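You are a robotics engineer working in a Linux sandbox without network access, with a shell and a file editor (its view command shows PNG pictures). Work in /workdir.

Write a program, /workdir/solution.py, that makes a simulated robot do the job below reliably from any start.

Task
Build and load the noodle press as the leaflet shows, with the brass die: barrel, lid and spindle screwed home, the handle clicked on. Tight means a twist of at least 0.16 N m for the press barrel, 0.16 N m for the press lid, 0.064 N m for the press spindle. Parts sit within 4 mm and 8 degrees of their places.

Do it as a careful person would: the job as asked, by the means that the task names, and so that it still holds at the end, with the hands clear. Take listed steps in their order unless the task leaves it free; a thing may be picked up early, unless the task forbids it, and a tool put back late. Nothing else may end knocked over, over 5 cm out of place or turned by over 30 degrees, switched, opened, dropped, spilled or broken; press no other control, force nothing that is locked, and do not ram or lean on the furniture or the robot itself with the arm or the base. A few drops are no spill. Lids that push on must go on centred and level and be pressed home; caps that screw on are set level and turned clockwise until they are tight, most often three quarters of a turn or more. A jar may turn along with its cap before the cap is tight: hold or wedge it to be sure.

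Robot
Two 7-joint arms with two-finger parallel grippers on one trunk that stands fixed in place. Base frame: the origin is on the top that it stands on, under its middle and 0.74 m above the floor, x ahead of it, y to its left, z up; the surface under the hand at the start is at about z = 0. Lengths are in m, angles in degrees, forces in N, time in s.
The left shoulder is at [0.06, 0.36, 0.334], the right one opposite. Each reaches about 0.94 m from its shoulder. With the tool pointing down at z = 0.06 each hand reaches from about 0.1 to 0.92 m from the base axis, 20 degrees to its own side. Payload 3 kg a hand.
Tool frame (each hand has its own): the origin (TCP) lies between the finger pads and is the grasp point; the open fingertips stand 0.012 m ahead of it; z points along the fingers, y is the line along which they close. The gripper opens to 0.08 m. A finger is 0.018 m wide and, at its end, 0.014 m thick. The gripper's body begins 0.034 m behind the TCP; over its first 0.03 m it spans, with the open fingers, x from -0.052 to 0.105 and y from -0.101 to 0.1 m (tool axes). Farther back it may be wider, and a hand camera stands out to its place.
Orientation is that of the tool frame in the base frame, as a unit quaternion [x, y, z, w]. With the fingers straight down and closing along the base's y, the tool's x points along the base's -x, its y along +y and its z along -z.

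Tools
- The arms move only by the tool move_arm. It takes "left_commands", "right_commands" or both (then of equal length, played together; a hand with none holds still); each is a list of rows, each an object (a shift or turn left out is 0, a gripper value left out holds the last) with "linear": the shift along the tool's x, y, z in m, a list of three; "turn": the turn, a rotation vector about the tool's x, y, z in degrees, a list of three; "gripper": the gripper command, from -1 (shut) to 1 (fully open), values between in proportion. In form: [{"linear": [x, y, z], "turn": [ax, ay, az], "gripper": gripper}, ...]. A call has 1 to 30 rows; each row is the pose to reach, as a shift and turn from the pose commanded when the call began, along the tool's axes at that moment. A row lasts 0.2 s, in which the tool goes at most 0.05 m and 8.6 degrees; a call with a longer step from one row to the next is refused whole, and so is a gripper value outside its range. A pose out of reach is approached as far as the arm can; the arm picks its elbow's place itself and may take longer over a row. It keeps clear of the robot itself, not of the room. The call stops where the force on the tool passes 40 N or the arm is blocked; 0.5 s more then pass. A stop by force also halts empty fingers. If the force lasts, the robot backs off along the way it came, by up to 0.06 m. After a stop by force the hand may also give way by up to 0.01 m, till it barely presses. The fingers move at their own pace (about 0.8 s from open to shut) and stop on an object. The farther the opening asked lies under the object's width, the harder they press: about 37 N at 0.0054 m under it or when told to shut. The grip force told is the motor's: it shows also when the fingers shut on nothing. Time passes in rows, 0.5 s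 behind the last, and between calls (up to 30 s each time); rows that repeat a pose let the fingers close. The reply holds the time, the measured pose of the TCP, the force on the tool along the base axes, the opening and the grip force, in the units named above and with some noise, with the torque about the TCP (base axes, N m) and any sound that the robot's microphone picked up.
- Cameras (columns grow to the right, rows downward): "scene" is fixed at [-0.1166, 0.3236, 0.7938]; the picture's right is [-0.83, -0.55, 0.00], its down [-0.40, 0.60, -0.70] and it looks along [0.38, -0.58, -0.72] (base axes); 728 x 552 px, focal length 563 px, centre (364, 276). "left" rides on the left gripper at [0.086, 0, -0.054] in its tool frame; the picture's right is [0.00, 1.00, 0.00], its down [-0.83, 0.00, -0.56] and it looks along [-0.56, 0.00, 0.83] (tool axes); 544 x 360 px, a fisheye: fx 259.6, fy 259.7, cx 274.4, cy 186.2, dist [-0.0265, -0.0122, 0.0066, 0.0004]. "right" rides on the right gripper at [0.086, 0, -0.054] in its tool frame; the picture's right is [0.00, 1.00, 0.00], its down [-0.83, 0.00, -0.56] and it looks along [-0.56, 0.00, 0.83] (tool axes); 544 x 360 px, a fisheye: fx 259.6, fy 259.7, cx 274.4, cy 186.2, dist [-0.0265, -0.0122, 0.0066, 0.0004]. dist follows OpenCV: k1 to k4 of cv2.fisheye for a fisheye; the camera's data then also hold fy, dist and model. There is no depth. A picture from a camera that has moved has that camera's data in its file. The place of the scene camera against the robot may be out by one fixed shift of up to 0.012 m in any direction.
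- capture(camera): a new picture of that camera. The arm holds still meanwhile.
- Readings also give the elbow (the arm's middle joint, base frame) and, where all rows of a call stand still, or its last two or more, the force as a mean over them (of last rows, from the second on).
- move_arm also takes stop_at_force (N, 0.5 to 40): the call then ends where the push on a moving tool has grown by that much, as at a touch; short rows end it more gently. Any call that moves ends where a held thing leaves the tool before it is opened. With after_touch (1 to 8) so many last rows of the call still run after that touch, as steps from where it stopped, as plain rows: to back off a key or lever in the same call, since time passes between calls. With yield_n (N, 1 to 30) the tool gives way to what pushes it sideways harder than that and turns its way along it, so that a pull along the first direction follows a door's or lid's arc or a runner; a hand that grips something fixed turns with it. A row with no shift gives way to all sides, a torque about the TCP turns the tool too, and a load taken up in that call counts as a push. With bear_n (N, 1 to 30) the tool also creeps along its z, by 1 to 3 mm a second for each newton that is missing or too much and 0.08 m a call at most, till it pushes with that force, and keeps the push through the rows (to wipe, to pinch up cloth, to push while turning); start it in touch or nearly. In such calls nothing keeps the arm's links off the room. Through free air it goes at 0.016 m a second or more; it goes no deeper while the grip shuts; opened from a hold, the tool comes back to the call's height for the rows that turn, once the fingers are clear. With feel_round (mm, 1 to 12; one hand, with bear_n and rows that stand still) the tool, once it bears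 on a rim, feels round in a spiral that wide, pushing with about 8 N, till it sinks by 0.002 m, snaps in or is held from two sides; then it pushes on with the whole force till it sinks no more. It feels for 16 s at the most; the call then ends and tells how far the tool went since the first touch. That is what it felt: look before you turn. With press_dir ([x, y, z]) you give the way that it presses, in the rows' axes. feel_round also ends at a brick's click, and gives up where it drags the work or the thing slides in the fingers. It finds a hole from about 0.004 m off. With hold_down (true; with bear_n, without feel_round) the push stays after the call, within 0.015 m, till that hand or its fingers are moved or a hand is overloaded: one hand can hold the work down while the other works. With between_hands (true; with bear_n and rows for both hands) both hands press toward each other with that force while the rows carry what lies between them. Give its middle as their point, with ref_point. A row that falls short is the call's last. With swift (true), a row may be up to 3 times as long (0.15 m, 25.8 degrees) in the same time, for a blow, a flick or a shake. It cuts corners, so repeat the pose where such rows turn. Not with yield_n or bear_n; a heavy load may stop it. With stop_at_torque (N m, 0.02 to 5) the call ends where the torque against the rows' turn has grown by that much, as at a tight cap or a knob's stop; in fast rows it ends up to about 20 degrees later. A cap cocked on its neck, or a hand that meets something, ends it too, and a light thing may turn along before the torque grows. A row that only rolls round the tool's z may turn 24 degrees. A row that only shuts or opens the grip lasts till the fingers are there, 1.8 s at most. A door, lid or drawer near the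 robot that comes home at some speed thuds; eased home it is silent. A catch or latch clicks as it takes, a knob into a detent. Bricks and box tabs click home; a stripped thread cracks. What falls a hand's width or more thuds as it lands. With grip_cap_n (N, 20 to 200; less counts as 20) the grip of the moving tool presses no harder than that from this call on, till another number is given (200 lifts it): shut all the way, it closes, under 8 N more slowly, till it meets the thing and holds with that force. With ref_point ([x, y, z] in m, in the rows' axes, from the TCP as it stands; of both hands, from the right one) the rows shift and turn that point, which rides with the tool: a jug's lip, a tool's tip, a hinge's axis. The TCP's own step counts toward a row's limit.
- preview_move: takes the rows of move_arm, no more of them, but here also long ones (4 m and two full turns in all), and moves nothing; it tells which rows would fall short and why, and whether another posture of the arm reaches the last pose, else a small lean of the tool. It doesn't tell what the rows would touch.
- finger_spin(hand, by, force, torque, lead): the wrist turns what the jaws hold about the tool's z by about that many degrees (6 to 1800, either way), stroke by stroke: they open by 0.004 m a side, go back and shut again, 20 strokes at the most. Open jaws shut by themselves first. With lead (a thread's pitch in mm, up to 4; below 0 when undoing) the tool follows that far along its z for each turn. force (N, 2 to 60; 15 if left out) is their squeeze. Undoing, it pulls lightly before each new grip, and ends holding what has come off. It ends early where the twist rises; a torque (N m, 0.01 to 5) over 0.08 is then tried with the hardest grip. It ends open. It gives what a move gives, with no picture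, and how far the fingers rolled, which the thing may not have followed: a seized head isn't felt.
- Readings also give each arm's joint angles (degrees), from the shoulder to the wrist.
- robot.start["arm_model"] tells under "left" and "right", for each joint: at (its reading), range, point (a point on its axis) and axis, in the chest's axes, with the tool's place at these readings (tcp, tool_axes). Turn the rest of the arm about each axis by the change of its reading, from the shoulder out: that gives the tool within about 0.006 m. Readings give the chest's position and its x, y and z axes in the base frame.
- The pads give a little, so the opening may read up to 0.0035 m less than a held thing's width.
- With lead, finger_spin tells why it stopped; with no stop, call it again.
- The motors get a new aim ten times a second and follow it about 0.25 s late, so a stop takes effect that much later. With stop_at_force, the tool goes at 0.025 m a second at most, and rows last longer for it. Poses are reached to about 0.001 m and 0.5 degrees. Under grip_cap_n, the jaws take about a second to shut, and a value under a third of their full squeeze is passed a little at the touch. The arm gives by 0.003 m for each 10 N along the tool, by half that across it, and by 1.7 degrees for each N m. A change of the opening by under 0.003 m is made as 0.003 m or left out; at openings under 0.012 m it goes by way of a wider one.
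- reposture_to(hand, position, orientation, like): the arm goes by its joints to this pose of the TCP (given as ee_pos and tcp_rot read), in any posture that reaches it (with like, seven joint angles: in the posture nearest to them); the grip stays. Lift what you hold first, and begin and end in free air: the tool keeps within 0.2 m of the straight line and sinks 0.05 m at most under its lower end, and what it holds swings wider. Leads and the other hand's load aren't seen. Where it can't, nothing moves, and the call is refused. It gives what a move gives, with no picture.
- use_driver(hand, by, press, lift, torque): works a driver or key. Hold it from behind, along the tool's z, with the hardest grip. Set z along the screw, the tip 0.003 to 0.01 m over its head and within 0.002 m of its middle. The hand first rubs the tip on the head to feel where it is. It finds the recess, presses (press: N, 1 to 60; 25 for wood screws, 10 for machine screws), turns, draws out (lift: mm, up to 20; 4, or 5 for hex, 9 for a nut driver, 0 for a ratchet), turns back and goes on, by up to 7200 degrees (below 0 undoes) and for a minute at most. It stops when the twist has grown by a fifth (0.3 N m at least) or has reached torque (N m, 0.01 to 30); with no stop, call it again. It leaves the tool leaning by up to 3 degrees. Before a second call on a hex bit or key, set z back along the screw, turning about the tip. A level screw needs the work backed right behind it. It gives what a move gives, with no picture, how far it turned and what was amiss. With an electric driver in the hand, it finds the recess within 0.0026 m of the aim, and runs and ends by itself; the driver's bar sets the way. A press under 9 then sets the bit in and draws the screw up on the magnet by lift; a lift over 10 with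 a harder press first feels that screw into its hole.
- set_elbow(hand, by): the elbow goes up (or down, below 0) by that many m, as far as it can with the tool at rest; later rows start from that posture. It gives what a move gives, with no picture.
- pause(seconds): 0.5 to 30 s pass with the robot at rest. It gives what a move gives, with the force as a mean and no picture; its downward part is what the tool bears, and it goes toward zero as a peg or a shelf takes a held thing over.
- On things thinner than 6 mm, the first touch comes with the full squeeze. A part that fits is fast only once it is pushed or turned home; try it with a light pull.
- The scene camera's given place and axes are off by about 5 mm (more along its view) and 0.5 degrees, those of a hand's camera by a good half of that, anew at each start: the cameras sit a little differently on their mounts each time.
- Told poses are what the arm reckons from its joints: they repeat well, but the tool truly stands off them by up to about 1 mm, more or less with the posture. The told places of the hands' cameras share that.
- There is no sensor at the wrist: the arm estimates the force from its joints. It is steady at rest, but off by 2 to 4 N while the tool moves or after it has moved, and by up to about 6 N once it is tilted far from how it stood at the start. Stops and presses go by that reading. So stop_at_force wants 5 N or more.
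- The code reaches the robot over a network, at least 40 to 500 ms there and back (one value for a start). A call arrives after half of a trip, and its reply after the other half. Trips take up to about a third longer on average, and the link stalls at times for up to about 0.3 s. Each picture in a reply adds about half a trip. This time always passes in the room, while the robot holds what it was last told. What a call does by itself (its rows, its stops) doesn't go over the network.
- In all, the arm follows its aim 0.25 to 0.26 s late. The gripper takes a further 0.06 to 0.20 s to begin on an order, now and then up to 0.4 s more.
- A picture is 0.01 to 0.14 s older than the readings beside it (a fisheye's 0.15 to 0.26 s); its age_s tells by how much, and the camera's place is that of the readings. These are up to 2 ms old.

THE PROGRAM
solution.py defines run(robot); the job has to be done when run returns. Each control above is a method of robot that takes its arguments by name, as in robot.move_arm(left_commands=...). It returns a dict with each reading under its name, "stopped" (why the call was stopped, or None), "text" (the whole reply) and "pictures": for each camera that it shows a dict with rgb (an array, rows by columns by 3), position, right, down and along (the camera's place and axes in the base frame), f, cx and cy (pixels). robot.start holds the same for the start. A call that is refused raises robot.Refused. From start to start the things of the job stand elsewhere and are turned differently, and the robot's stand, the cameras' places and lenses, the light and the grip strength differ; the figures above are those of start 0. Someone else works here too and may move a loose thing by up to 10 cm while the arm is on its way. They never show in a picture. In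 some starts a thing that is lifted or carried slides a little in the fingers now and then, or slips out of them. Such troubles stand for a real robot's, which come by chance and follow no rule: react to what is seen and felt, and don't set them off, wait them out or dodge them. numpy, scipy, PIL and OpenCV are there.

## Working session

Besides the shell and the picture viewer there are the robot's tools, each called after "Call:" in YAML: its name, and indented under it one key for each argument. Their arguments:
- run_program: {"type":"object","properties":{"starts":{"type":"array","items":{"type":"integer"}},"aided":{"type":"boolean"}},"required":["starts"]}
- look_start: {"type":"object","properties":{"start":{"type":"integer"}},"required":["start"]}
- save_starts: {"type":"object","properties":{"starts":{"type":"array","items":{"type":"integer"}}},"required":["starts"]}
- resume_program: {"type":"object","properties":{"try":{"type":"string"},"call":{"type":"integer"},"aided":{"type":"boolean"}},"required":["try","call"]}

Start 0 reads:
time_s: 0.0
left_ee_pos: [0.5566, -0.0586, 0.3409]
left_tcp_rot: [-0.001, 1.0, 0.0, 0.0]
left_force: [0.0, 0.0, 0.0]
left_moment: [0.0, 0.0, 0.0]
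left_finger_gap: 0.0799
left_finger_force: 0.1
left_joint angles: [31.7, 17.8, 9.7, 93.7, -3.1, 68.8, 42.2]
left_elbow: [0.2009, 0.2569, 0.6099]
right_ee_pos: [0.3934, -0.5101, 0.3549]
right_tcp_rot: [0.0, 1.0, 0.0, 0.0]
right_force: [0.0, 0.0, 0.0]
right_moment: [0.0, 0.0, 0.0]
right_finger_gap: 0.0799
right_finger_force: 0.1
right_joint angles: [-23.2, -33.8, -1.0, 147.7, -0.6, 66.1, -23.8]
right_elbow: [-0.0389, -0.319, 0.6429]
chest position: [0.0001, 0.0001, 0.334]
chest axes: [[1.0, 0.0004, 0.0], [-0.0004, 1.0, 0.0], [0.0, 0.0, 1.0]]
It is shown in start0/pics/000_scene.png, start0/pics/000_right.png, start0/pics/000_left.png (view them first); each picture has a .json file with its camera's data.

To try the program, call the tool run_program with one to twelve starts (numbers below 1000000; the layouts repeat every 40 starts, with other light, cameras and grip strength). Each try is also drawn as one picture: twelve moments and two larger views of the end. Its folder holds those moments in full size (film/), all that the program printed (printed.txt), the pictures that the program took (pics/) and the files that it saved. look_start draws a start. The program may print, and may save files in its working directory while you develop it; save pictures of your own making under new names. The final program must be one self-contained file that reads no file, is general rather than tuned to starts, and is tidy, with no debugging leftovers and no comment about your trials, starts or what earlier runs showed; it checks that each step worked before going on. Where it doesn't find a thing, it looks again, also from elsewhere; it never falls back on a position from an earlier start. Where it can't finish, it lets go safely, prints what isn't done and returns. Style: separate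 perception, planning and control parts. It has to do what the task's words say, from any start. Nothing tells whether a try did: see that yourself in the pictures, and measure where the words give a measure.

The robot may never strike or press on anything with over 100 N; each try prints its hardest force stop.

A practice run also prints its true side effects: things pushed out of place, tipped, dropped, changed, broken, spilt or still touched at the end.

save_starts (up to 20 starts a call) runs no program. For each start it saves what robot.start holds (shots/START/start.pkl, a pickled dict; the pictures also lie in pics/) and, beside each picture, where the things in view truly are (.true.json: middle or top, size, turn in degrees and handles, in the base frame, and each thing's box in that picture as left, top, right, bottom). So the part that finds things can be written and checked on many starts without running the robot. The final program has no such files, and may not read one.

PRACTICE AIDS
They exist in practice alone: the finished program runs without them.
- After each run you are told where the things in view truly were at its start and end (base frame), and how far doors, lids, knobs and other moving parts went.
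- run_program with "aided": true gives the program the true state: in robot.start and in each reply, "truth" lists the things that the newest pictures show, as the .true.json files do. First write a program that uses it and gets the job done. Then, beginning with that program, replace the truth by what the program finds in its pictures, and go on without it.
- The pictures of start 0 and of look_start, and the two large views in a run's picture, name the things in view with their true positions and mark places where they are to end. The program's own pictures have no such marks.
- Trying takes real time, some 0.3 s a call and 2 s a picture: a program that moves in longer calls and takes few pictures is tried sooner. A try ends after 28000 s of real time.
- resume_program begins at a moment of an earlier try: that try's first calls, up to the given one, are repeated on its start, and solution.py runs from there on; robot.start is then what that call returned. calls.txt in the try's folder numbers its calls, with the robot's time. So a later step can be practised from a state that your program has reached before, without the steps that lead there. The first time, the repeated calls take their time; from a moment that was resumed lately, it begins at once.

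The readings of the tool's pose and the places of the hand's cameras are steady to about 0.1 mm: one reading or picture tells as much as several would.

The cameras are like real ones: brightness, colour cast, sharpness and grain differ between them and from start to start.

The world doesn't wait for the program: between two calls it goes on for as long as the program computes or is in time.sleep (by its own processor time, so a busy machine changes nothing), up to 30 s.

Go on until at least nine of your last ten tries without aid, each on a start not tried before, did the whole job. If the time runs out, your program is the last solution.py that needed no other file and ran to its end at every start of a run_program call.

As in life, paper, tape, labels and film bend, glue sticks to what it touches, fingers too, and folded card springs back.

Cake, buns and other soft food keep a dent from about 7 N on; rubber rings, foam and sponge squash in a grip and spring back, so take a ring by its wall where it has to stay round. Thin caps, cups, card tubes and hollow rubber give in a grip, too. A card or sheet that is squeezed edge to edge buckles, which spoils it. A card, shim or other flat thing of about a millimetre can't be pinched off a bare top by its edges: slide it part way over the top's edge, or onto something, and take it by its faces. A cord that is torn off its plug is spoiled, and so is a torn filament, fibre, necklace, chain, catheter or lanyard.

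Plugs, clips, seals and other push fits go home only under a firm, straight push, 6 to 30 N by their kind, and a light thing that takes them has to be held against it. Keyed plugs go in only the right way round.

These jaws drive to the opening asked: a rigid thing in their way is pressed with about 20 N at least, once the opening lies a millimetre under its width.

```bash
cd /workdir; ls -laR . | head -50; cat start0/pics/*.json; nproc; free -g; python3 -c "import cv2, numpy, scipy; print(cv2.__version__, numpy.__version__, scipy.__version__)"; pip list 2>/dev/null
```

```text
.:
total 16
drwxr-xr-x  4 agent agent 4096 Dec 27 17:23 .
drwxr-xr-x 22 root  root  4096 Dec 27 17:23 ..
drwxr-xr-x  2 agent agent 4096 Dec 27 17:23 pics
drwxr-xr-x  3 agent agent 4096 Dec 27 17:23 start0

./pics:
total 8
drwxr-xr-x 2 agent agent 4096 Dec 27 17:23 .
drwxr-xr-x 4 agent agent 4096 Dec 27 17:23 ..

./start0:
total 12
drwxr-xr-x 3 agent agent 4096 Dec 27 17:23 .
drwxr-xr-x 4 agent agent 4096 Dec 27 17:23 ..
drwxr-xr-x 2 agent agent 4096 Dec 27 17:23 pics

./start0/pics:
total 1056
drwxr-xr-x 2 agent agent   4096 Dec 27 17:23 .
drwxr-xr-x 3 agent agent   4096 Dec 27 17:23 ..
-rw-r--r-- 1 agent agent    272 Jan  1  1970 000_left.json
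-rw-r--r-- 1 agent agent 222999 Jan  1  1970 000_left.png
-rw-r--r-- 1 agent agent    272 Jan  1  1970 000_right.json
-rw-r--r-- 1 agent agent 262393 Jan  1  1970 000_right.png
-rw-r--r-- 1 agent agent    199 Jan  1  1970 000_scene.json
-rw-r--r-- 1 agent agent 567459 Jan  1  1970 000_scene.png
{"position": [0.4688, -0.0594, 0.3946], "right": [-0.0015, 1.0, 0.0014], "down": [0.8265, 0.0004, 0.5629], "along": [0.5629, 0.002, -0.8265], "f": 259.6, "cx": 274.4, "cy": 186.2, "fy": 259.7, "dist": [-0.0265, -0.0122, 0.0066, 0.0004], "model": "fisheye", "age_s": 0.236}{"position": [0.3063, -0.5104, 0.4084], "right": [0.0002, 1.0, 0.0016], "down": [0.8264, -0.001, 0.5632], "along": [0.5632, 0.0012, -0.8264], "f": 259.6, "cx": 274.4, "cy": 186.2, "fy": 259.7, "dist": [-0.0265, -0.0122, 0.0066, 0.0004], "model": "fisheye", "age_s": 0.194}{"position": [-0.1166, 0.3236, 0.7938], "right": [-0.8348, -0.5505, 0.0], "down": [-0.3954, 0.5997, -0.6957], "along": [0.383, -0.5808, -0.7183], "f": 563.0, "cx": 364.0, "cy": 276.0, "age_s": 0.107}2
               total        used        free      shared  buff/cache   available
Mem:               3           0           3           0           0           3
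Swap:              0           0           0
4.12.0 2.3.5 1.16.1
```

View /workdir/start0/pics/000_scene.png

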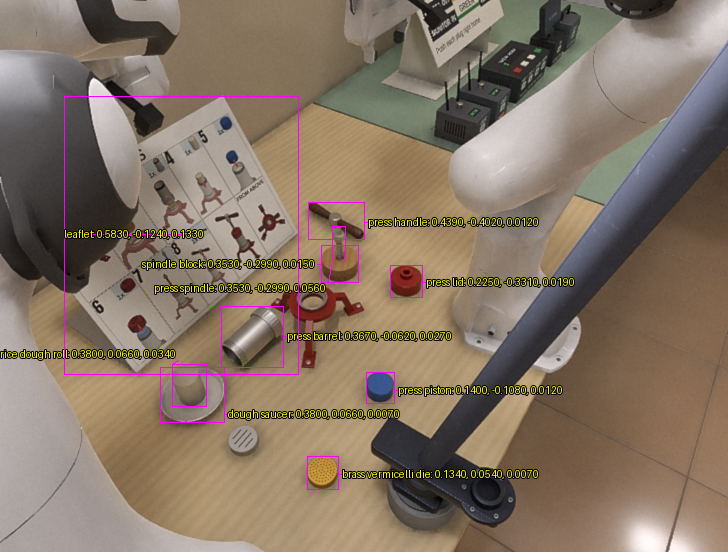

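View /workdir/start0/pics/000_right.png

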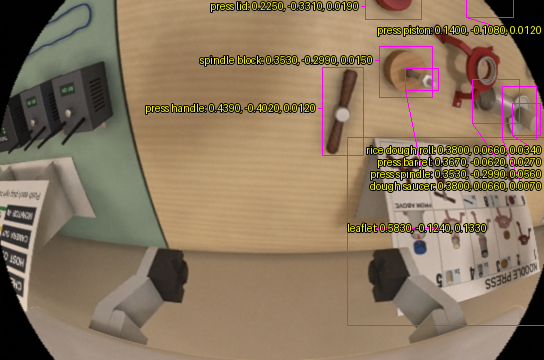

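View /workdir/start0/pics/000_left.png

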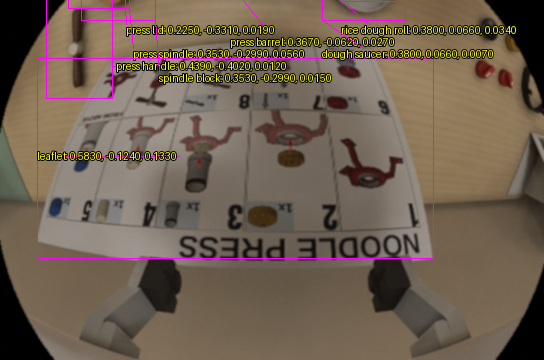

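Call:
save_starts:
  starts: [0,1,2,3,4,5,6,7,8,9,10,11,12,13,14,15,16,17,18,19]

```text
shots/0: start.pkl, pics/000_scene.true.json, pics/000_right.true.json, pics/000_left.true.json
shots/1: start.pkl, pics/000_scene.true.json, pics/000_right.true.json, pics/000_left.true.json
shots/2: start.pkl, pics/000_scene.true.json, pics/000_right.true.json, pics/000_left.true.json
shots/3: start.pkl, pics/000_scene.true.json, pics/000_right.true.json, pics/000_left.true.json
shots/4: start.pkl, pics/000_scene.true.json, pics/000_right.true.json, pics/000_left.true.json
shots/5: start.pkl, pics/000_scene.true.json, pics/000_right.true.json, pics/000_left.true.json
shots/6: start.pkl, pics/000_scene.true.json, pics/000_right.true.json, pics/000_left.true.json
shots/7: start.pkl, pics/000_scene.true.json, pics/000_right.true.json, pics/000_left.true.json
shots/8: start.pkl, pics/000_scene.true.json, pics/000_right.true.json, pics/000_left.true.json
shots/9: start.pkl, pics/000_scene.true.json, pics/000_right.true.json, pics/000_left.true.json
shots/10: start.pkl, pics/000_scene.true.json, pics/000_right.true.json, pics/000_left.true.json
shots/11: start.pkl, pics/000_scene.true.json, pics/000_right.true.json, pics/000_left.true.json
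shots/12: start.pkl, pics/000_scene.true.json, pics/000_right.true.json, pics/000_left.true.json
shots/13: start.pkl, pics/000_scene.true.json, pics/000_right.true.json, pics/000_left.true.json
shots/14: start.pkl, pics/000_scene.true.json, pics/000_right.true.json, pics/000_left.true.json
shots/15: start.pkl, pics/000_scene.true.json, pics/000_right.true.json, pics/000_left.true.json
shots/16: start.pkl, pics/000_scene.true.json, pics/000_right.true.json, pics/000_left.true.json
shots/17: start.pkl, pics/000_scene.true.json, pics/000_right.true.json, pics/000_left.true.json
shots/18: start.pkl, pics/000_scene.true.json, pics/000_right.true.json, pics/000_left.true.json
shots/19: start.pkl, pics/000_scene.true.json, pics/000_right.true.json, pics/000_left.true.json
```

```bash
cd /workdir; ls shots/0 shots/0/pics; cat shots/0/pics/000_scene.true.json; echo; cat shots/0/pics/000_right.true.json; echo; python3 -c "
import pickle
d=pickle.load(open('shots/0/start.pkl','rb'))
for k,v in d.items():
    if k!='pictures': print(k,':',v)
for k,v in d['pictures'].items():
    print(k,{a:(b if a!='rgb' else b.shape) for a,b in v.items()})
"
```

```text
shots/0:
pics
start.pkl

shots/0/pics:
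000_left.json
000_left.png
000_left.true.json
000_right.json
000_right.png
000_right.true.json
000_scene.json
000_scene.png
000_scene.true.json
{"time_s": 0.0, "things": [{"name": "brass vermicelli die", "centre": [0.134, 0.054, 0.007], "size": [0.044, 0.044, 0.014], "yaw": -128.0, "tilt": 0, "foot_top_z": [0.0, 0.014], "box": [307, 456, 338, 489]}, {"name": "rice dough roll", "centre": [0.38, 0.066, 0.034], "size": [0.041, 0.041, 0.06], "yaw": 111.0, "tilt": 0, "foot_top_z": [0.004, 0.064], "box": [172, 364, 206, 406]}, {"name": "press piston", "centre": [0.14, -0.108, 0.012], "size": [0.044, 0.044, 0.024], "yaw": 167.0, "tilt": 0, "foot_top_z": [0.0, 0.024], "box": [366, 372, 394, 403]}, {"name": "press barrel", "centre": [0.367, -0.062, 0.027], "size": [0.058, 0.058, 0.092], "yaw": 86.0, "tilt": 93, "foot_top_z": [-0.004, 0.059], "box": [221, 306, 283, 367]}, {"name": "press lid", "centre": [0.225, -0.331, 0.019], "size": [0.058, 0.058, 0.037], "yaw": 156.0, "tilt": 0, "foot_top_z": [0.0, 0.037], "box": [390, 265, 422, 297]}, {"name": "press spindle", "centre": [0.353, -0.299, 0.056], "size": [0.02, 0.023, 0.1], "yaw": -58.0, "tilt": 0, "foot_top_z": [0.006, 0.106], "box": [332, 226, 345, 261]}, {"name": "press handle", "centre": [0.439, -0.402, 0.012], "size": [0.148, 0.026, 0.023], "yaw": 172.0, "tilt": 0, "foot_top_z": [0.0, 0.023], "box": [308, 202, 364, 239]}, {"name": "leaflet", "centre": [0.583, -0.124, 0.133], "size": [0.42, 0.193, 0.265], "yaw": -91.0, "tilt": 0, "foot_top_z": [0.0, 0.265], "box": [64, 96, 298, 374]}, {"name": "dough saucer", "centre": [0.38, 0.066, 0.007], "size": [0.1, 0.098, 0.013], "yaw": 111.0, "tilt": 0, "foot_top_z": [0.0, 0.013], "box": [160, 367, 224, 422]}, {"name": "spindle block", "centre": [0.353, -0.299, 0.015], "size": [0.07, 0.07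, 0.03], "yaw": 122.0, "tilt": 0, "foot_top_z": [0.0, 0.03], "box": [321, 245, 358, 282]}]}
{"time_s": 0.0, "things": [{"name": "brass vermicelli die", "centre": [0.134, 0.054, 0.007], "size": [0.044, 0.044, 0.014], "yaw": -128.0, "tilt": 0, "foot_top_z": [0.0, 0.014]}, {"name": "rice dough roll", "centre": [0.38, 0.066, 0.034], "size": [0.041, 0.041, 0.06], "yaw": 111.0, "tilt": 0, "foot_top_z": [0.004, 0.064], "box": [512, 103, 540, 135]}, {"name": "press piston", "centre": [0.14, -0.108, 0.012], "size": [0.044, 0.044, 0.024], "yaw": 167.0, "tilt": 0, "foot_top_z": [0.0, 0.024], "box": [466, -34, 513, 17]}, {"name": "press barrel", "centre": [0.367, -0.062, 0.027], "size": [0.058, 0.058, 0.092], "yaw": 86.0, "tilt": 93, "foot_top_z": [-0.004, 0.059], "box": [472, 79, 519, 123]}, {"name": "press lid", "centre": [0.225, -0.331, 0.019], "size": [0.058, 0.058, 0.037], "yaw": 156.0, "tilt": 0, "foot_top_z": [0.0, 0.037], "box": [365, -31, 421, 19]}, {"name": "press spindle", "centre": [0.353, -0.299, 0.056], "size": [0.02, 0.023, 0.1], "yaw": -58.0, "tilt": 0, "foot_top_z": [0.006, 0.106], "box": [405, 68, 438, 90]}, {"name": "press handle", "centre": [0.439, -0.402, 0.012], "size": [0.148, 0.026, 0.023], "yaw": 172.0, "tilt": 0, "foot_top_z": [0.0, 0.023], "box": [322, 67, 363, 155]}, {"name": "leaflet", "centre": [0.583, -0.124, 0.133], "size": [0.42, 0.193, 0.265], "yaw": -91.0, "tilt": 0, "foot_top_z": [0.0, 0.265], "box": [347, 137, 547, 325]}, {"name": "dough saucer", "centre": [0.38, 0.066, 0.007], "size": [0.1, 0.098, 0.013], "yaw": 111.0, "tilt": 0, "foot_top_z": [0.0, 0.013], "box": [502, 86, 536, 139]}, {"name": "spindle block", "centre": [0.353, -0.299, 0.015], "size": [0.07, 0.07, 0.03], "yaw": 122.0, "tilt": 0, "foot_top_z": [0.0, 0.03], "box": [379, 46, 432,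 97]}]}
stopped : None
text : time_s: 0.0
left_ee_pos: [0.5566, -0.0586, 0.3409]
left_tcp_rot: [-0.001, 1.0, 0.0, 0.0]
left_force: [0.0, 0.0, 0.0]
left_moment: [0.0, 0.0, 0.0]
left_finger_gap: 0.0799
left_finger_force: 0.1
left_joint angles: [31.7, 17.8, 9.7, 93.7, -3.1, 68.8, 42.2]
left_elbow: [0.2009, 0.2569, 0.6099]
right_ee_pos: [0.3934, -0.5101, 0.3549]
right_tcp_rot: [0.0, 1.0, 0.0, 0.0]
right_force: [0.0, 0.0, 0.0]
right_moment: [0.0, 0.0, 0.0]
right_finger_gap: 0.0799
right_finger_force: 0.1
right_joint angles: [-23.2, -33.8, -1.0, 147.7, -0.6, 66.1, -23.8]
right_elbow: [-0.0389, -0.319, 0.6429]
chest position: [0.0001, 0.0001, 0.334]
chest axes: [[1.0, 0.0004, 0.0], [-0.0004, 1.0, 0.0], [0.0, 0.0, 1.0]]
time_s : 0.0
left_ee_pos : [0.5566, -0.0586, 0.3409]
left_tcp_rot : [-0.001, 1.0, 0.0, 0.0]
left_force : [0.0, 0.0, 0.0]
left_moment : [0.0, 0.0, 0.0]
left_finger_gap : 0.0799
left_finger_force : 0.1
left_joint angles : [31.7, 17.8, 9.7, 93.7, -3.1, 68.8, 42.2]
left_elbow : [0.2009, 0.2569, 0.6099]
right_ee_pos : [0.3934, -0.5101, 0.3549]
right_tcp_rot : [0.0, 1.0, 0.0, 0.0]
right_force : [0.0, 0.0, 0.0]
right_moment : [0.0, 0.0, 0.0]
right_finger_gap : 0.0799
right_finger_force : 0.1
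right_joint angles : [-23.2, -33.8, -1.0, 147.7, -0.6, 66.1, -23.8]
right_elbow : [-0.0389, -0.319, 0.6429]
chest position : [0.0001, 0.0001, 0.334]
chest axes : [[1.0, 0.0004, 0.0], [-0.0004, 1.0, 0.0], [0.0, 0.0, 1.0]]
arm_model : {'left': {'at': [31.72, 17.79, 9.68, 93.69, -3.14, 68.81, 42.2], 'range': [[-164.0, 164.0], [-99.0, 99.0], [-164.0, 164.0], [6.0, 174.0], [-164.0, 164.0], [-33.0, 179.0], [-209.0, 119.0]], 'point': [[0.06, 0.36, 0.0], [0.06, 0.36, 0.0], [0.1421, 0.3092, 0.3009], [0.2007, 0.2567, 0.2761], [0.4915, 0.0002, 0.2139], [0.4915, 0.0002, 0.2139], [0.5568, -0.0588, 0.1069]], 'axis': [[0.0, 0.0, -1.0], [0.5258, 0.8506, 0.0], [-0.2599, 0.1607, -0.9522], [0.6545, 0.7543, -0.0514], [-0.6918, 0.6249, 0.3619], [0.6702, 0.7422, -0.0003], [0.0006, -0.0001, 1.0]], 'slides': [False, False, False, False, False, False, False], 'tcp': [0.5567, -0.0588, 0.0069], 'tool_axes': [[-1.0, -0.0021, 0.0006], [-0.0021, 1.0, 0.0001], [-0.0006, 0.0001, -1.0]]}, 'right': {'at': [-23.18, -33.77, -0.98, 147.72, -0.58, 66.06, -23.76], 'range': [[-164.0, 164.0], [-99.0, 99.0], [-164.0, 164.0], [6.0, 174.0], [-164.0, 164.0], [-33.0, 179.0], [-209.0, 119.0]], 'point': [[0.06, -0.36, 0.0], [0.06, -0.36, 0.0], [-0.1015, -0.2909, 0.2627], [-0.039, -0.3192, 0.3086], [0.3126, -0.4747, 0.2281], [0.3126, -0.4747, 0.2281], [0.3931, -0.5102, 0.121]], 'axis': [[0.0, 0.0, 1.0], [0.3936, 0.9193, 0.0], [-0.5109, 0.2187, 0.8313], [0.4065, 0.9136, 0.0095], [0.8365, -0.368, -0.406], [0.4028, 0.9153, 0.0003], [-0.0001, 0.0003, -1.0]], 'slides': [False, False, False, False, False, False, False], 'tcp': [0.3931, -0.5101, 0.021], 'tool_axes': [[-1.0, 0.0, 0.0001], [0.0, 1.0, 0.0003], [-0.0001, 0.0003, -1.0]]}}
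scene {'position': array([-0.1166,  0.3236,  0.7938]), 'right': array([-0.8348, -0.5505,  0.    ]), 'down': array([-0.3954,  0.5997, -0.6957]), 'along': array([ 0.383 , -0.5808, -0.7183]), 'f': 563.0, 'cx': 364.0, 'cy': 276.0, 'age_s': 0.107, 'rgb': (552, 728, 3)}
right {'position': array([ 0.3063, -0.5104,  0.4084]), 'right': array([2.0e-04, 1.0e+00, 1.6e-03]), 'down': array([ 0.8264, -0.001 ,  0.5632]), 'along': array([ 0.5632,  0.0012, -0.8264]), 'f': 259.6, 'cx': 274.4, 'cy': 186.2, 'fy': 259.7, 'dist': array([-0.0265, -0.0122,  0.0066,  0.0004]), 'model': 'fisheye', 'age_s': 0.194, 'rgb': (360, 544, 3)}
left {'position': array([ 0.4688, -0.0594,  0.3946]), 'right': array([-0.0015,  1.    ,  0.0014]), 'down': array([8.265e-01, 4.000e-04, 5.629e-01]), 'along': array([ 0.5629,  0.002 , -0.8265]), 'f': 259.6, 'cx': 274.4, 'cy': 186.2, 'fy': 259.7, 'dist': array([-0.0265, -0.0122,  0.0066,  0.0004]), 'model': 'fisheye', 'age_s': 0.236, 'rgb': (360, 544, 3)}
```

View /workdir/shots/0/pics/000_scene.png

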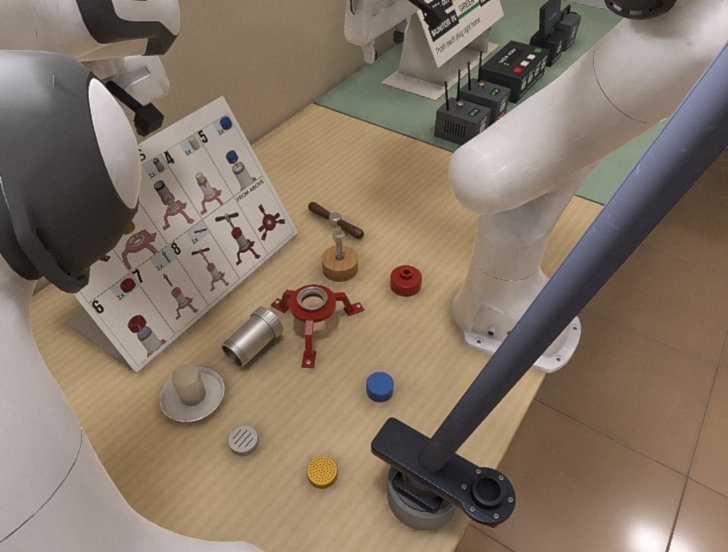

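```bash
cd /workdir; mkdir -p v; python3 -c "
import cv2, numpy as np
for g in range(5):
    ims=[cv2.imread(f'shots/{i}/pics/000_scene.png') for i in range(g*4,g*4+4)]
    cv2.imwrite(f'v/m{g}.png',np.vstack([np.hstack(ims[:2]),np.hstack(ims[2:])]))
"
python3 -c "
import json,pickle
for i in range(20):
    d=pickle.load(open(f'shots/{i}/start.pkl','rb'))
    print(i,d['left_ee_pos'],d['right_ee_pos'],d['pictures']['scene']['position'],d['pictures']['scene']['f'],d['chest position'])
    seen={}
    for c in ['scene','left','right']:
        for t in json.load(open(f'shots/{i}/pics/000_{c}.true.json'))['things']: seen[t['name']]=t
    for t in seen.values(): print('    ',t['name'],t['centre'],t['size'],t['yaw'],t['tilt'],t['foot_top_z'])
"
```

```text
0 [0.5566, -0.0586, 0.3409] [0.3934, -0.5101, 0.3549] [-0.1166  0.3236  0.7938] 563.0 [0.0001, 0.0001, 0.334]
     brass vermicelli die [0.134, 0.054, 0.007] [0.044, 0.044, 0.014] -128.0 0 [0.0, 0.014]
     rice dough roll [0.38, 0.066, 0.034] [0.041, 0.041, 0.06] 111.0 0 [0.004, 0.064]
     press piston [0.14, -0.108, 0.012] [0.044, 0.044, 0.024] 167.0 0 [0.0, 0.024]
     press barrel [0.367, -0.062, 0.027] [0.058, 0.058, 0.092] 86.0 93 [-0.004, 0.059]
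     press lid [0.225, -0.331, 0.019] [0.058, 0.058, 0.037] 156.0 0 [0.0, 0.037]
     press spindle [0.353, -0.299, 0.056] [0.02, 0.023, 0.1] -58.0 0 [0.006, 0.106]
     press handle [0.439, -0.402, 0.012] [0.148, 0.026, 0.023] 172.0 0 [0.0, 0.023]
     leaflet [0.583, -0.124, 0.133] [0.42, 0.193, 0.265] -91.0 0 [0.0, 0.265]
     dough saucer [0.38, 0.066, 0.007] [0.1, 0.098, 0.013] 111.0 0 [0.0, 0.013]
     spindle block [0.353, -0.299, 0.015] [0.07, 0.07, 0.03] 122.0 0 [0.0, 0.03]
1 [0.594, 0.2165, 0.3236] [0.5786, -0.3046, 0.2954] [ 0.0301 -0.0321  1.0737] 646.2 [0.0, 0.0, 0.3339]
     brass vermicelli die [0.235, -0.04, 0.007] [0.044, 0.044, 0.014] 38.0 0 [0.0, 0.014]
     rice dough roll [0.373, 0.428, 0.034] [0.041, 0.041, 0.06] 103.0 0 [0.004, 0.064]
     press piston [0.448, -0.112, 0.012] [0.044, 0.044, 0.024] -172.0 0 [0.0, 0.024]
     press barrel [0.345, 0.285, 0.027] [0.058, 0.058, 0.092] -50.0 93 [-0.004, 0.059]
     press lid [0.471, 0.045, 0.019] [0.058, 0.058, 0.037] 99.0 0 [0.0, 0.037]
     press spindle [0.347, 0.014, 0.056] [0.02, 0.023, 0.1] -95.0 0 [0.006, 0.106]
     press handle [0.265, -0.148, 0.012] [0.148, 0.026, 0.023] 149.0 0 [0.0, 0.023]
     leaflet [0.641, 0.077, 0.133] [0.42, 0.193, 0.265] -92.0 0 [0.0, 0.265]
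     dough saucer [0.373, 0.428, 0.007] [0.1, 0.098, 0.013] 103.0 0 [0.0, 0.013]
     spindle block [0.347, 0.014, 0.015] [0.07, 0.07, 0.03] 85.0 0 [0.0, 0.03]
2 [0.564, -0.07, 0.3197] [0.3965, -0.4796, 0.3597] [-0.1792  0.3671  0.743 ] 657.4 [-0.0001, 0.0, 0.334]
     brass vermicelli die [0.143, 0.004, 0.007] [0.044, 0.044, 0.014] 14.0 0 [0.0, 0.014]
     rice dough roll [0.385, 0.087, 0.034] [0.041, 0.041, 0.06] 114.0 0 [0.004, 0.064]
     press piston [0.414, -0.145, 0.012] [0.044, 0.044, 0.024] 98.0 0 [0.0, 0.024]
     press barrel [0.406, -0.041, 0.027] [0.058, 0.058, 0.092] -6.0 93 [-0.004, 0.059]
     press lid [0.229, -0.487, 0.019] [0.058, 0.058, 0.037] -57.0 0 [0.0, 0.037]
     press spindle [0.273, -0.292, 0.056] [0.02, 0.023, 0.1] -99.0 0 [0.006, 0.106]
     press handle [0.43, -0.586, 0.012] [0.148, 0.026, 0.023] 145.0 0 [0.0, 0.023]
     leaflet [0.593, -0.138, 0.133] [0.42, 0.193, 0.265] -96.0 0 [0.0, 0.265]
     dough saucer [0.385, 0.087, 0.007] [0.1, 0.098, 0.013] 114.0 0 [0.0, 0.013]
     spindle block [0.273, -0.292, 0.015] [0.07, 0.07, 0.03] 81.0 0 [0.0, 0.03]
3 [0.5443, 0.1239, 0.306] [0.4879, -0.4057, 0.3273] [-0.1945  0.3176  0.8075] 758.3 [0.0001, 0.0001, 0.3339]
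     brass vermicelli die [0.555, 0.203, 0.007] [0.044, 0.044, 0.014] 120.0 0 [0.0, 0.014]
     rice dough roll [0.354, 0.221, 0.034] [0.041, 0.041, 0.06] 100.0 0 [0.004, 0.064]
     press piston [0.391, -0.322, 0.012] [0.044, 0.044, 0.024] 59.0 0 [0.0, 0.024]
     press barrel [0.196, -0.201, 0.027] [0.058, 0.058, 0.092] 166.0 93 [-0.004, 0.059]
     press lid [0.344, 0.032, 0.019] [0.058, 0.058, 0.037] -91.0 0 [0.0, 0.037]
     press spindle [0.357, -0.193, 0.056] [0.02, 0.023, 0.1] -87.0 0 [0.006, 0.106]
     press handle [0.228, -0.313, 0.012] [0.148, 0.026, 0.023] -16.0 0 [0.0, 0.023]
     leaflet [0.593, -0.128, 0.133] [0.42, 0.193, 0.265] -86.0 0 [0.0, 0.265]
     dough saucer [0.354, 0.221, 0.007] [0.1, 0.098, 0.013] 100.0 0 [0.0, 0.013]
     spindle block [0.357, -0.193, 0.015] [0.07, 0.07, 0.03] 93.0 0 [0.0, 0.03]
     steel ribbon die [0.26, 0.18, 0.007] [0.044, 0.044, 0.014] -90.0 0 [0.0, 0.014]
     gas knob [0.475, 0.43, 0.014] [0.037, 0.037, 0.028] -135.0 0 [0.0, 0.028]
4 [0.5563, 0.0658, 0.2784] [0.4121, -0.4329, 0.3759] [-0.0385 -0.6672  0.8269] 758.3 [0.0001, -0.0001, 0.334]
     brass vermicelli die [0.483, 0.097, 0.007] [0.044, 0.044, 0.014] 103.0 0 [0.0, 0.014]
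     rice dough roll [0.374, 0.306, 0.034] [0.041, 0.041, 0.06] 68.0 0 [0.004, 0.064]
     press piston [0.301, -0.27, 0.012] [0.044, 0.044, 0.024] -105.0 0 [0.0, 0.024]
     press barrel [0.432, -0.093, 0.027] [0.058, 0.058, 0.092] 10.0 93 [-0.004, 0.059]
     press lid [0.186, -0.018, 0.019] [0.058, 0.058, 0.037] 55.0 0 [0.0, 0.037]
     press spindle [0.282, -0.142, 0.056] [0.02, 0.023, 0.1] -105.0 0 [0.006, 0.106]
     press handle [0.385, -0.406, 0.012] [0.148, 0.026, 0.023] -62.0 0 [0.0, 0.023]
     leaflet [0.646, -0.098, 0.133] [0.42, 0.193, 0.265] -92.0 0 [0.0, 0.265]
     dough saucer [0.374, 0.306, 0.007] [0.1, 0.098, 0.013] 68.0 0 [0.0, 0.013]
     spindle block [0.282, -0.142, 0.015] [0.07, 0.07, 0.03] 75.0 0 [0.0, 0.03]
     steel ribbon die [0.26, 0.23, 0.007] [0.044, 0.044, 0.014] -90.0 0 [0.0, 0.014]
5 [0.594, -0.003, 0.2675] [0.4789, -0.4711, 0.2715] [ 0.0216 -0.6922  0.8069] 758.3 [0.0001, 0.0001, 0.3339]
     brass vermicelli die [0.248, -0.26, 0.007] [0.044, 0.044, 0.014] 35.0 0 [0.0, 0.014]
     rice dough roll [0.355, 0.221, 0.034] [0.041, 0.041, 0.06] 95.0 0 [0.004, 0.064]
     press piston [0.479, -0.155, 0.012] [0.044, 0.044, 0.024] 136.0 0 [0.0, 0.024]
     press barrel [0.476, 0.122, 0.027] [0.058, 0.058, 0.092] -55.0 93 [-0.004, 0.059]
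     press lid [0.471, 0.005, 0.019] [0.058, 0.058, 0.037] 79.0 0 [0.0, 0.037]
     press spindle [0.374, -0.265, 0.056] [0.02, 0.023, 0.1] -126.0 0 [0.006, 0.106]
     press handle [0.465, -0.402, 0.012] [0.148, 0.026, 0.023] 146.0 0 [0.0, 0.023]
     leaflet [0.648, -0.16, 0.133] [0.42, 0.193, 0.265] -91.0 0 [0.0, 0.265]
     spindle block [0.374, -0.265, 0.015] [0.07, 0.07, 0.03] 54.0 0 [0.0, 0.03]
     dough saucer [0.355, 0.221, 0.007] [0.1, 0.098, 0.013] 95.0 0 [0.0, 0.013]
     steel ribbon die [0.26, 0.13, 0.007] [0.044, 0.044, 0.014] -90.0 0 [0.0, 0.014]
6 [0.4821, -0.0557, 0.3666] [0.3856, -0.5496, 0.2893] [ 0.0348 -0.788   0.782 ] 668.3 [0.0001, -0.0001, 0.334]
     brass vermicelli die [0.4, -0.202, 0.007] [0.044, 0.044, 0.014] 161.0 0 [0.0, 0.014]
     rice dough roll [0.364, 0.228, 0.034] [0.041, 0.041, 0.06] 86.0 0 [0.004, 0.064]
     press piston [0.486, -0.2, 0.012] [0.044, 0.044, 0.024] -8.0 0 [0.0, 0.024]
     press barrel [0.458, -0.044, 0.028] [0.058, 0.058, 0.092] 22.0 93 [-0.015, 0.071]
     press lid [0.321, -0.398, 0.019] [0.058, 0.058, 0.037] -134.0 0 [0.0, 0.037]
     press spindle [0.404, -0.287, 0.056] [0.02, 0.023, 0.1] -97.0 0 [0.006, 0.106]
     press handle [0.131, -0.142, 0.012] [0.148, 0.026, 0.023] -165.0 0 [0.0, 0.023]
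     leaflet [0.63, -0.138, 0.133] [0.42, 0.193, 0.265] -90.0 0 [0.0, 0.265]
     spindle block [0.404, -0.287, 0.015] [0.07, 0.07, 0.03] 83.0 0 [0.0, 0.03]
7 [0.5436, 0.227, 0.3197] [0.5334, -0.1526, 0.2878] [0.1217 0.7344 0.7093] 758.3 [0.0001, 0.0, 0.3341]
     brass vermicelli die [0.386, 0.185, 0.007] [0.044, 0.044, 0.014] 150.0 0 [0.0, 0.014]
     rice dough roll [0.432, 0.32, 0.034] [0.041, 0.041, 0.06] 101.0 0 [0.004, 0.064]
     press piston [0.46, -0.081, 0.012] [0.044, 0.044, 0.024] 78.0 0 [0.0, 0.024]
     press barrel [0.421, 0.085, 0.027] [0.058, 0.058, 0.092] -123.0 93 [-0.004, 0.059]
     press lid [0.182, 0.016, 0.019] [0.058, 0.058, 0.037] -143.0 0 [0.0, 0.037]
     press spindle [0.364, -0.039, 0.056] [0.02, 0.023, 0.1] -94.0 0 [0.006, 0.106]
     press handle [0.246, -0.138, 0.012] [0.148, 0.026, 0.023] -47.0 0 [0.0, 0.023]
     leaflet [0.653, 0.163, 0.133] [0.42, 0.193, 0.265] -88.0 0 [0.0, 0.265]
     spindle block [0.364, -0.039, 0.015] [0.07, 0.07, 0.03] 86.0 0 [0.0, 0.03]
     dough saucer [0.432, 0.32, 0.007] [0.1, 0.098, 0.013] 101.0 0 [0.0, 0.013]
     steel ribbon die [0.26, 0.38, 0.007] [0.044, 0.044, 0.014] -90.0 0 [0.0, 0.014]
8 [0.5554, -0.0716, 0.344] [0.3618, -0.4759, 0.2761] [ 0.0745 -0.028   1.0387] 653.1 [0.0001, 0.0, 0.334]
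     brass vermicelli die [0.313, -0.268, 0.007] [0.044, 0.044, 0.014] -30.0 0 [0.0, 0.014]
     rice dough roll [0.454, 0.144, 0.034] [0.041, 0.041, 0.06] 81.0 0 [0.004, 0.064]
     press piston [0.453, -0.429, 0.012] [0.044, 0.044, 0.024] 105.0 0 [0.0, 0.024]
     press barrel [0.296, -0.036, 0.03] [0.058, 0.058, 0.092] 56.0 89 [0.0, 0.059]
     press lid [0.222, -0.165, 0.019] [0.058, 0.058, 0.037] -20.0 0 [0.0, 0.037]
     press spindle [0.467, -0.249, 0.056] [0.02, 0.023, 0.1] -51.0 0 [0.006, 0.106]
     press handle [0.199, -0.569, 0.012] [0.148, 0.026, 0.023] 32.0 0 [0.0, 0.023]
     leaflet [0.651, -0.276, 0.133] [0.42, 0.193, 0.265] -95.0 0 [0.0, 0.265]
     spindle block [0.467, -0.249, 0.015] [0.07, 0.07, 0.03] 129.0 0 [0.0, 0.03]
     dough saucer [0.454, 0.144, 0.007] [0.1, 0.098, 0.013] 81.0 0 [0.0, 0.013]
9 [0.4469, 0.3097, 0.3494] [0.6526, -0.1175, 0.3734] [0.0503 0.6957 0.9071] 633.7 [-0.0002, 0.0001, 0.334]
     brass vermicelli die [0.129, 0.139, 0.007] [0.044, 0.044, 0.014] 121.0 0 [0.0, 0.014]
     rice dough roll [0.363, 0.414, 0.034] [0.041, 0.041, 0.06] 71.0 0 [0.004, 0.064]
     press piston [0.127, -0.156, 0.012] [0.044, 0.044, 0.024] -6.0 0 [0.0, 0.024]
     press barrel [0.467, 0.039, 0.027] [0.058, 0.058, 0.092] 120.0 93 [-0.004, 0.059]
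     press lid [0.471, 0.217, 0.019] [0.058, 0.058, 0.037] 144.0 0 [0.0, 0.037]
     press spindle [0.351, -0.063, 0.056] [0.02, 0.023, 0.1] -108.0 0 [0.006, 0.106]
     press handle [0.149, -0.008, 0.012] [0.148, 0.026, 0.023] -10.0 0 [0.0, 0.023]
     dough saucer [0.363, 0.414, 0.007] [0.1, 0.098, 0.013] 71.0 0 [0.0, 0.013]
     leaflet [0.651, 0.12, 0.133] [0.42, 0.193, 0.265] -84.0 0 [0.0, 0.265]
     steel ribbon die [0.26, 0.38, 0.007] [0.044, 0.044, 0.014] -90.0 0 [0.0, 0.014]
10 [0.4547, 0.3126, 0.3135] [0.6709, -0.1436, 0.2743] [-0.7093  1.4425  1.5516] 758.3 [0.0002, -0.0001, 0.3339]
     brass vermicelli die [0.473, 0.425, 0.007] [0.044, 0.044, 0.014] -100.0 0 [0.0, 0.014]
     rice dough roll [0.355, 0.369, 0.034] [0.041, 0.041, 0.06] 88.0 0 [0.004, 0.064]
     press piston [0.307, -0.204, 0.012] [0.044, 0.044, 0.024] -96.0 0 [0.0, 0.024]
     press barrel [0.184, 0.151, 0.027] [0.058, 0.058, 0.092] -120.0 93 [-0.004, 0.059]
     press lid [0.483, 0.071, 0.019] [0.058, 0.058, 0.037] 75.0 0 [0.0, 0.037]
     press spindle [0.425, -0.042, 0.056] [0.02, 0.023, 0.1] -115.0 0 [0.006, 0.106]
     press handle [0.197, -0.206, 0.012] [0.148, 0.026, 0.023] -120.0 0 [0.0, 0.023]
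     dough saucer [0.355, 0.369, 0.007] [0.1, 0.098, 0.013] 88.0 0 [0.0, 0.013]
     leaflet [0.652, 0.169, 0.133] [0.42, 0.193, 0.265] -84.0 0 [0.0, 0.265]
     steel ribbon die [0.26, 0.38, 0.007] [0.044, 0.044, 0.014] -90.0 0 [0.0, 0.014]
     spindle block [0.425, -0.042, 0.015] [0.07, 0.07, 0.03] 65.0 0 [0.0, 0.03]
     gas knob [0.475, 0.63, 0.014] [0.037, 0.037, 0.028] -135.0 0 [0.0, 0.028]
     inner cap [0.39, 0.635, 0.007] [0.046, 0.046, 0.013] -90.0 0 [0.0, 0.013]
11 [0.5474, 0.1151, 0.3006] [0.4958, -0.4032, 0.2786] [-0.102   0.015   0.8716] 373.5 [0.0, -0.0001, 0.3341]
     brass vermicelli die [0.324, -0.09, 0.007] [0.044, 0.044, 0.014] 17.0 0 [0.0, 0.014]
     rice dough roll [0.294, 0.38, 0.034] [0.041, 0.041, 0.06] 98.0 0 [0.004, 0.064]
     press piston [0.175, 0.058, 0.012] [0.044, 0.044, 0.024] -28.0 0 [0.0, 0.024]
     press barrel [0.36, 0.194, 0.027] [0.058, 0.058, 0.092] -33.0 93 [-0.004, 0.059]
     press lid [0.125, -0.077, 0.019] [0.058, 0.058, 0.037] 109.0 0 [0.0, 0.037]
     press spindle [0.426, -0.134, 0.056] [0.02, 0.023, 0.1] -92.0 0 [0.006, 0.106]
     press handle [0.116, -0.2, 0.012] [0.148, 0.026, 0.023] -162.0 0 [0.0, 0.023]
     leaflet [0.606, 0.031, 0.133] [0.42, 0.193, 0.265] -86.0 0 [0.0, 0.265]
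     spindle block [0.426, -0.134, 0.015] [0.07, 0.07, 0.03] 88.0 0 [0.0, 0.03]
     steel ribbon die [0.26, 0.28, 0.007] [0.044, 0.044, 0.014] -90.0 0 [0.0, 0.014]
12 [0.6141, 0.2044, 0.3112] [0.5864, -0.3219, 0.3231] [-0.3472 -0.5587  0.6613] 591.6 [0.0001, 0.0001, 0.334]
     brass vermicelli die [0.111, 0.122, 0.007] [0.044, 0.044, 0.014] -94.0 0 [0.0, 0.014]
     rice dough roll [0.278, 0.477, 0.034] [0.041, 0.041, 0.06] 82.0 0 [0.004, 0.064]
     press piston [0.119, -0.113, 0.012] [0.044, 0.044, 0.024] -5.0 0 [0.0, 0.024]
     press barrel [0.382, 0.227, 0.027] [0.058, 0.058, 0.092] -20.0 93 [-0.004, 0.059]
     press lid [0.332, -0.003, 0.019] [0.058, 0.058, 0.037] -162.0 0 [0.0, 0.037]
     press spindle [0.228, -0.061, 0.056] [0.02, 0.023, 0.1] -55.0 0 [0.006, 0.106]
     press handle [0.347, -0.157, 0.012] [0.148, 0.026, 0.023] -96.0 0 [0.0, 0.023]
     leaflet [0.551, 0.188, 0.133] [0.42, 0.193, 0.265] -90.0 0 [0.0, 0.265]
13 [0.6222, -0.0335, 0.34] [0.4824, -0.4674, 0.2677] [ 0.0825 -0.794   0.6395] 622.2 [-0.0, -0.0003, 0.3341]
     brass vermicelli die [0.286, 0.091, 0.007] [0.044, 0.044, 0.014] 99.0 0 [0.0, 0.014]
     rice dough roll [0.394, 0.238, 0.034] [0.041, 0.041, 0.06] 93.0 0 [0.004, 0.064]
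     press piston [0.442, 0.075, 0.012] [0.044, 0.044, 0.024] 166.0 0 [0.0, 0.024]
     press barrel [0.411, -0.113, 0.027] [0.058, 0.058, 0.092] 33.0 93 [-0.004, 0.059]
     press lid [0.224, -0.275, 0.019] [0.058, 0.058, 0.037] -35.0 0 [0.0, 0.037]
     press spindle [0.442, -0.246, 0.056] [0.02, 0.023, 0.1] -66.0 0 [0.006, 0.106]
     press handle [0.249, -0.407, 0.012] [0.148, 0.026, 0.023] 57.0 0 [0.0, 0.023]
     leaflet [0.656, -0.12, 0.133] [0.42, 0.193, 0.265] -95.0 0 [0.0, 0.265]
     spindle block [0.442, -0.246, 0.015] [0.07, 0.07, 0.03] 114.0 0 [0.0, 0.03]
14 [0.5518, -0.0941, 0.2925] [0.4155, -0.4446, 0.3634] [-0.8473 -1.155   1.0135] 758.3 [0.0, 0.0001, 0.3341]
     brass vermicelli die [0.231, 0.144, 0.007] [0.044, 0.044, 0.014] -165.0 0 [0.0, 0.014]
     rice dough roll [0.393, 0.082, 0.034] [0.041, 0.041, 0.06] 100.0 0 [0.004, 0.064]
     press piston [0.289, -0.523, 0.012] [0.044, 0.044, 0.024] -107.0 0 [0.0, 0.024]
     press barrel [0.147, -0.207, 0.027] [0.058, 0.058, 0.092] -88.0 93 [-0.004, 0.059]
     press lid [0.421, -0.428, 0.019] [0.058, 0.058, 0.037] 109.0 0 [0.0, 0.037]
     press spindle [0.319, -0.388, 0.056] [0.02, 0.023, 0.1] -113.0 0 [0.006, 0.106]
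     press handle [0.559, -0.545, 0.012] [0.148, 0.026, 0.023] 170.0 0 [0.0, 0.023]
     leaflet [0.615, -0.077, 0.133] [0.42, 0.193, 0.265] -98.0 0 [0.0, 0.265]
     spindle block [0.319, -0.388, 0.015] [0.07, 0.07, 0.03] 67.0 0 [0.0, 0.03]
     dough saucer [0.393, 0.082, 0.007] [0.1, 0.098, 0.013] 100.0 0 [0.0, 0.013]
     steel ribbon die [0.26, 0.03, 0.007] [0.044, 0.044, 0.014] -90.0 0 [0.0, 0.014]
15 [0.5204, 0.2743, 0.3148] [0.4981, -0.2448, 0.2955] [-0.1496 -0.1618  1.3784] 758.3 [0.0001, -0.0001, 0.3338]
     brass vermicelli die [0.125, 0.023, 0.007] [0.044, 0.044, 0.014] 148.0 0 [0.0, 0.014]
     rice dough roll [0.453, 0.453, 0.034] [0.041, 0.041, 0.06] 83.0 0 [0.004, 0.064]
     press piston [0.146, 0.159, 0.012] [0.044, 0.044, 0.024] 67.0 0 [0.0, 0.024]
     press barrel [0.347, 0.148, 0.027] [0.058, 0.058, 0.092] 46.0 93 [-0.004, 0.059]
     press lid [0.272, -0.209, 0.019] [0.058, 0.058, 0.037] -61.0 0 [0.0, 0.037]
     press spindle [0.342, -0.002, 0.056] [0.02, 0.023, 0.1] -94.0 0 [0.006, 0.106]
     press handle [0.377, -0.173, 0.012] [0.148, 0.026, 0.023] 73.0 0 [0.0, 0.023]
     leaflet [0.566, 0.125, 0.133] [0.42, 0.193, 0.265] -89.0 0 [0.0, 0.265]
     dough saucer [0.453, 0.453, 0.007] [0.1, 0.098, 0.013] 83.0 0 [0.0, 0.013]
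     spindle block [0.342, -0.002, 0.015] [0.07, 0.07, 0.03] 86.0 0 [0.0, 0.03]
16 [0.5561, -0.0622, 0.3511] [0.443, -0.4785, 0.3212] [-0.0364 -0.1336  1.0747] 700.1 [0.0, 0.0, 0.334]
     brass vermicelli die [0.377, 0.02, 0.007] [0.044, 0.044, 0.014] 128.0 0 [0.0, 0.014]
     rice dough roll [0.336, 0.235, 0.034] [0.041, 0.041, 0.06] 76.0 0 [0.004, 0.064]
     press piston [0.195, -0.19, 0.012] [0.044, 0.044, 0.024] -71.0 0 [0.0, 0.024]
     press barrel [0.457, -0.095, 0.027] [0.058, 0.058, 0.092] 57.0 93 [-0.004, 0.059]
     press lid [0.376, -0.21, 0.019] [0.058, 0.058, 0.037] 114.0 0 [0.0, 0.037]
     press spindle [0.309, -0.33, 0.056] [0.02, 0.023, 0.1] -114.0 0 [0.006, 0.106]
     press handle [0.428, -0.465, 0.012] [0.148, 0.026, 0.023] 157.0 0 [0.0, 0.023]
     leaflet [0.63, -0.101, 0.133] [0.42, 0.193, 0.265] -89.0 0 [0.0, 0.265]
     spindle block [0.309, -0.33, 0.015] [0.07, 0.07, 0.03] 66.0 0 [0.0, 0.03]
17 [0.524, -0.0655, 0.3057] [0.4886, -0.4604, 0.2854] [ 0.076  -0.7953  0.6901] 702.3 [0.0001, -0.0002, 0.3339]
     brass vermicelli die [0.362, 0.011, 0.007] [0.044, 0.044, 0.014] -87.0 0 [0.0, 0.014]
     rice dough roll [0.378, 0.182, 0.034] [0.041, 0.041, 0.06] 67.0 0 [0.004, 0.064]
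     press piston [0.387, -0.266, 0.012] [0.044, 0.044, 0.024] 35.0 0 [0.0, 0.024]
     press barrel [0.158, 0.129, 0.027] [0.058, 0.058, 0.092] -39.0 93 [-0.004, 0.059]
     press lid [0.385, -0.131, 0.019] [0.058, 0.058, 0.037] 134.0 0 [0.0, 0.037]
     press spindle [0.245, -0.214, 0.056] [0.02, 0.023, 0.1] -112.0 0 [0.006, 0.106]
     press handle [0.281, -0.372, 0.012] [0.148, 0.026, 0.023] -63.0 0 [0.0, 0.023]
     leaflet [0.665, 0.028, 0.133] [0.42, 0.193, 0.265] -89.0 0 [0.0, 0.265]
     dough saucer [0.378, 0.182, 0.007] [0.1, 0.098, 0.013] 67.0 0 [0.0, 0.013]
     spindle block [0.245, -0.214, 0.015] [0.07, 0.07, 0.03] 68.0 0 [0.0, 0.03]
18 [0.5503, 0.2574, 0.3477] [0.4799, -0.2138, 0.3424] [ 0.1307 -0.5831  0.6656] 618.4 [-0.0, -0.0, 0.3339]
     brass vermicelli die [0.515, 0.201, 0.007] [0.044, 0.044, 0.014] -82.0 0 [0.0, 0.014]
     rice dough roll [0.458, 0.374, 0.034] [0.041, 0.041, 0.06] 59.0 0 [0.004, 0.064]
     press piston [0.342, -0.123, 0.012] [0.044, 0.044, 0.024] 35.0 0 [0.0, 0.024]
     press barrel [0.29, 0.255, 0.027] [0.058, 0.058, 0.092] 15.0 93 [-0.004, 0.059]
     press lid [0.445, 0.123, 0.019] [0.058, 0.058, 0.037] 89.0 0 [0.0, 0.037]
     press spindle [0.314, 0.016, 0.056] [0.02, 0.023, 0.1] -51.0 0 [0.006, 0.106]
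     press handle [0.302, -0.227, 0.012] [0.148, 0.026, 0.023] 176.0 0 [0.0, 0.023]
     leaflet [0.662, 0.064, 0.133] [0.42, 0.193, 0.265] -92.0 0 [0.0, 0.265]
     dough saucer [0.458, 0.374, 0.007] [0.1, 0.098, 0.013] 59.0 0 [0.0, 0.013]
     spindle block [0.314, 0.016, 0.015] [0.07, 0.07, 0.03] 129.0 0 [0.0, 0.03]
19 [0.5128, 0.4338, 0.2891] [0.5388, -0.0346, 0.2715] [-0.4241 -0.4945  1.505 ] 758.3 [-0.0, -0.0001, 0.334]
     brass vermicelli die [0.414, 0.212, 0.007] [0.044, 0.044, 0.014] -55.0 0 [0.0, 0.014]
     rice dough roll [0.38, 0.521, 0.034] [0.041, 0.041, 0.06] 117.0 0 [0.004, 0.064]
     press piston [0.411, 0.054, 0.012] [0.044, 0.044, 0.024] 56.0 0 [0.0, 0.024]
     press barrel [0.278, 0.267, 0.027] [0.058, 0.058, 0.092] 151.0 93 [-0.004, 0.059]
     press lid [0.235, -0.163, 0.019] [0.058, 0.058, 0.037] -156.0 0 [0.0, 0.037]
     press spindle [0.314, -0.007, 0.056] [0.02, 0.023, 0.1] -110.0 0 [0.006, 0.106]
     press handle [0.149, 0.076, 0.012] [0.148, 0.026, 0.023] -108.0 0 [0.0, 0.023]
     leaflet [0.598, 0.244, 0.133] [0.42, 0.193, 0.265] -92.0 0 [0.0, 0.265]
     dough saucer [0.38, 0.521, 0.007] [0.1, 0.098, 0.013] 117.0 0 [0.0, 0.013]
     spindle block [0.314, -0.007, 0.015] [0.07, 0.07, 0.03] 70.0 0 [0.0, 0.03]
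     gas knob [0.425, 0.755, 0.014] [0.037, 0.037, 0.028] -55.0 0 [0.0, 0.028]
     steel ribbon die [0.21, 0.43, 0.007] [0.044, 0.044, 0.014] -90.0 0 [0.0, 0.014]
     inner cap [0.34, 0.685, 0.007] [0.046, 0.046, 0.013] -90.0 0 [0.0, 0.013]
```

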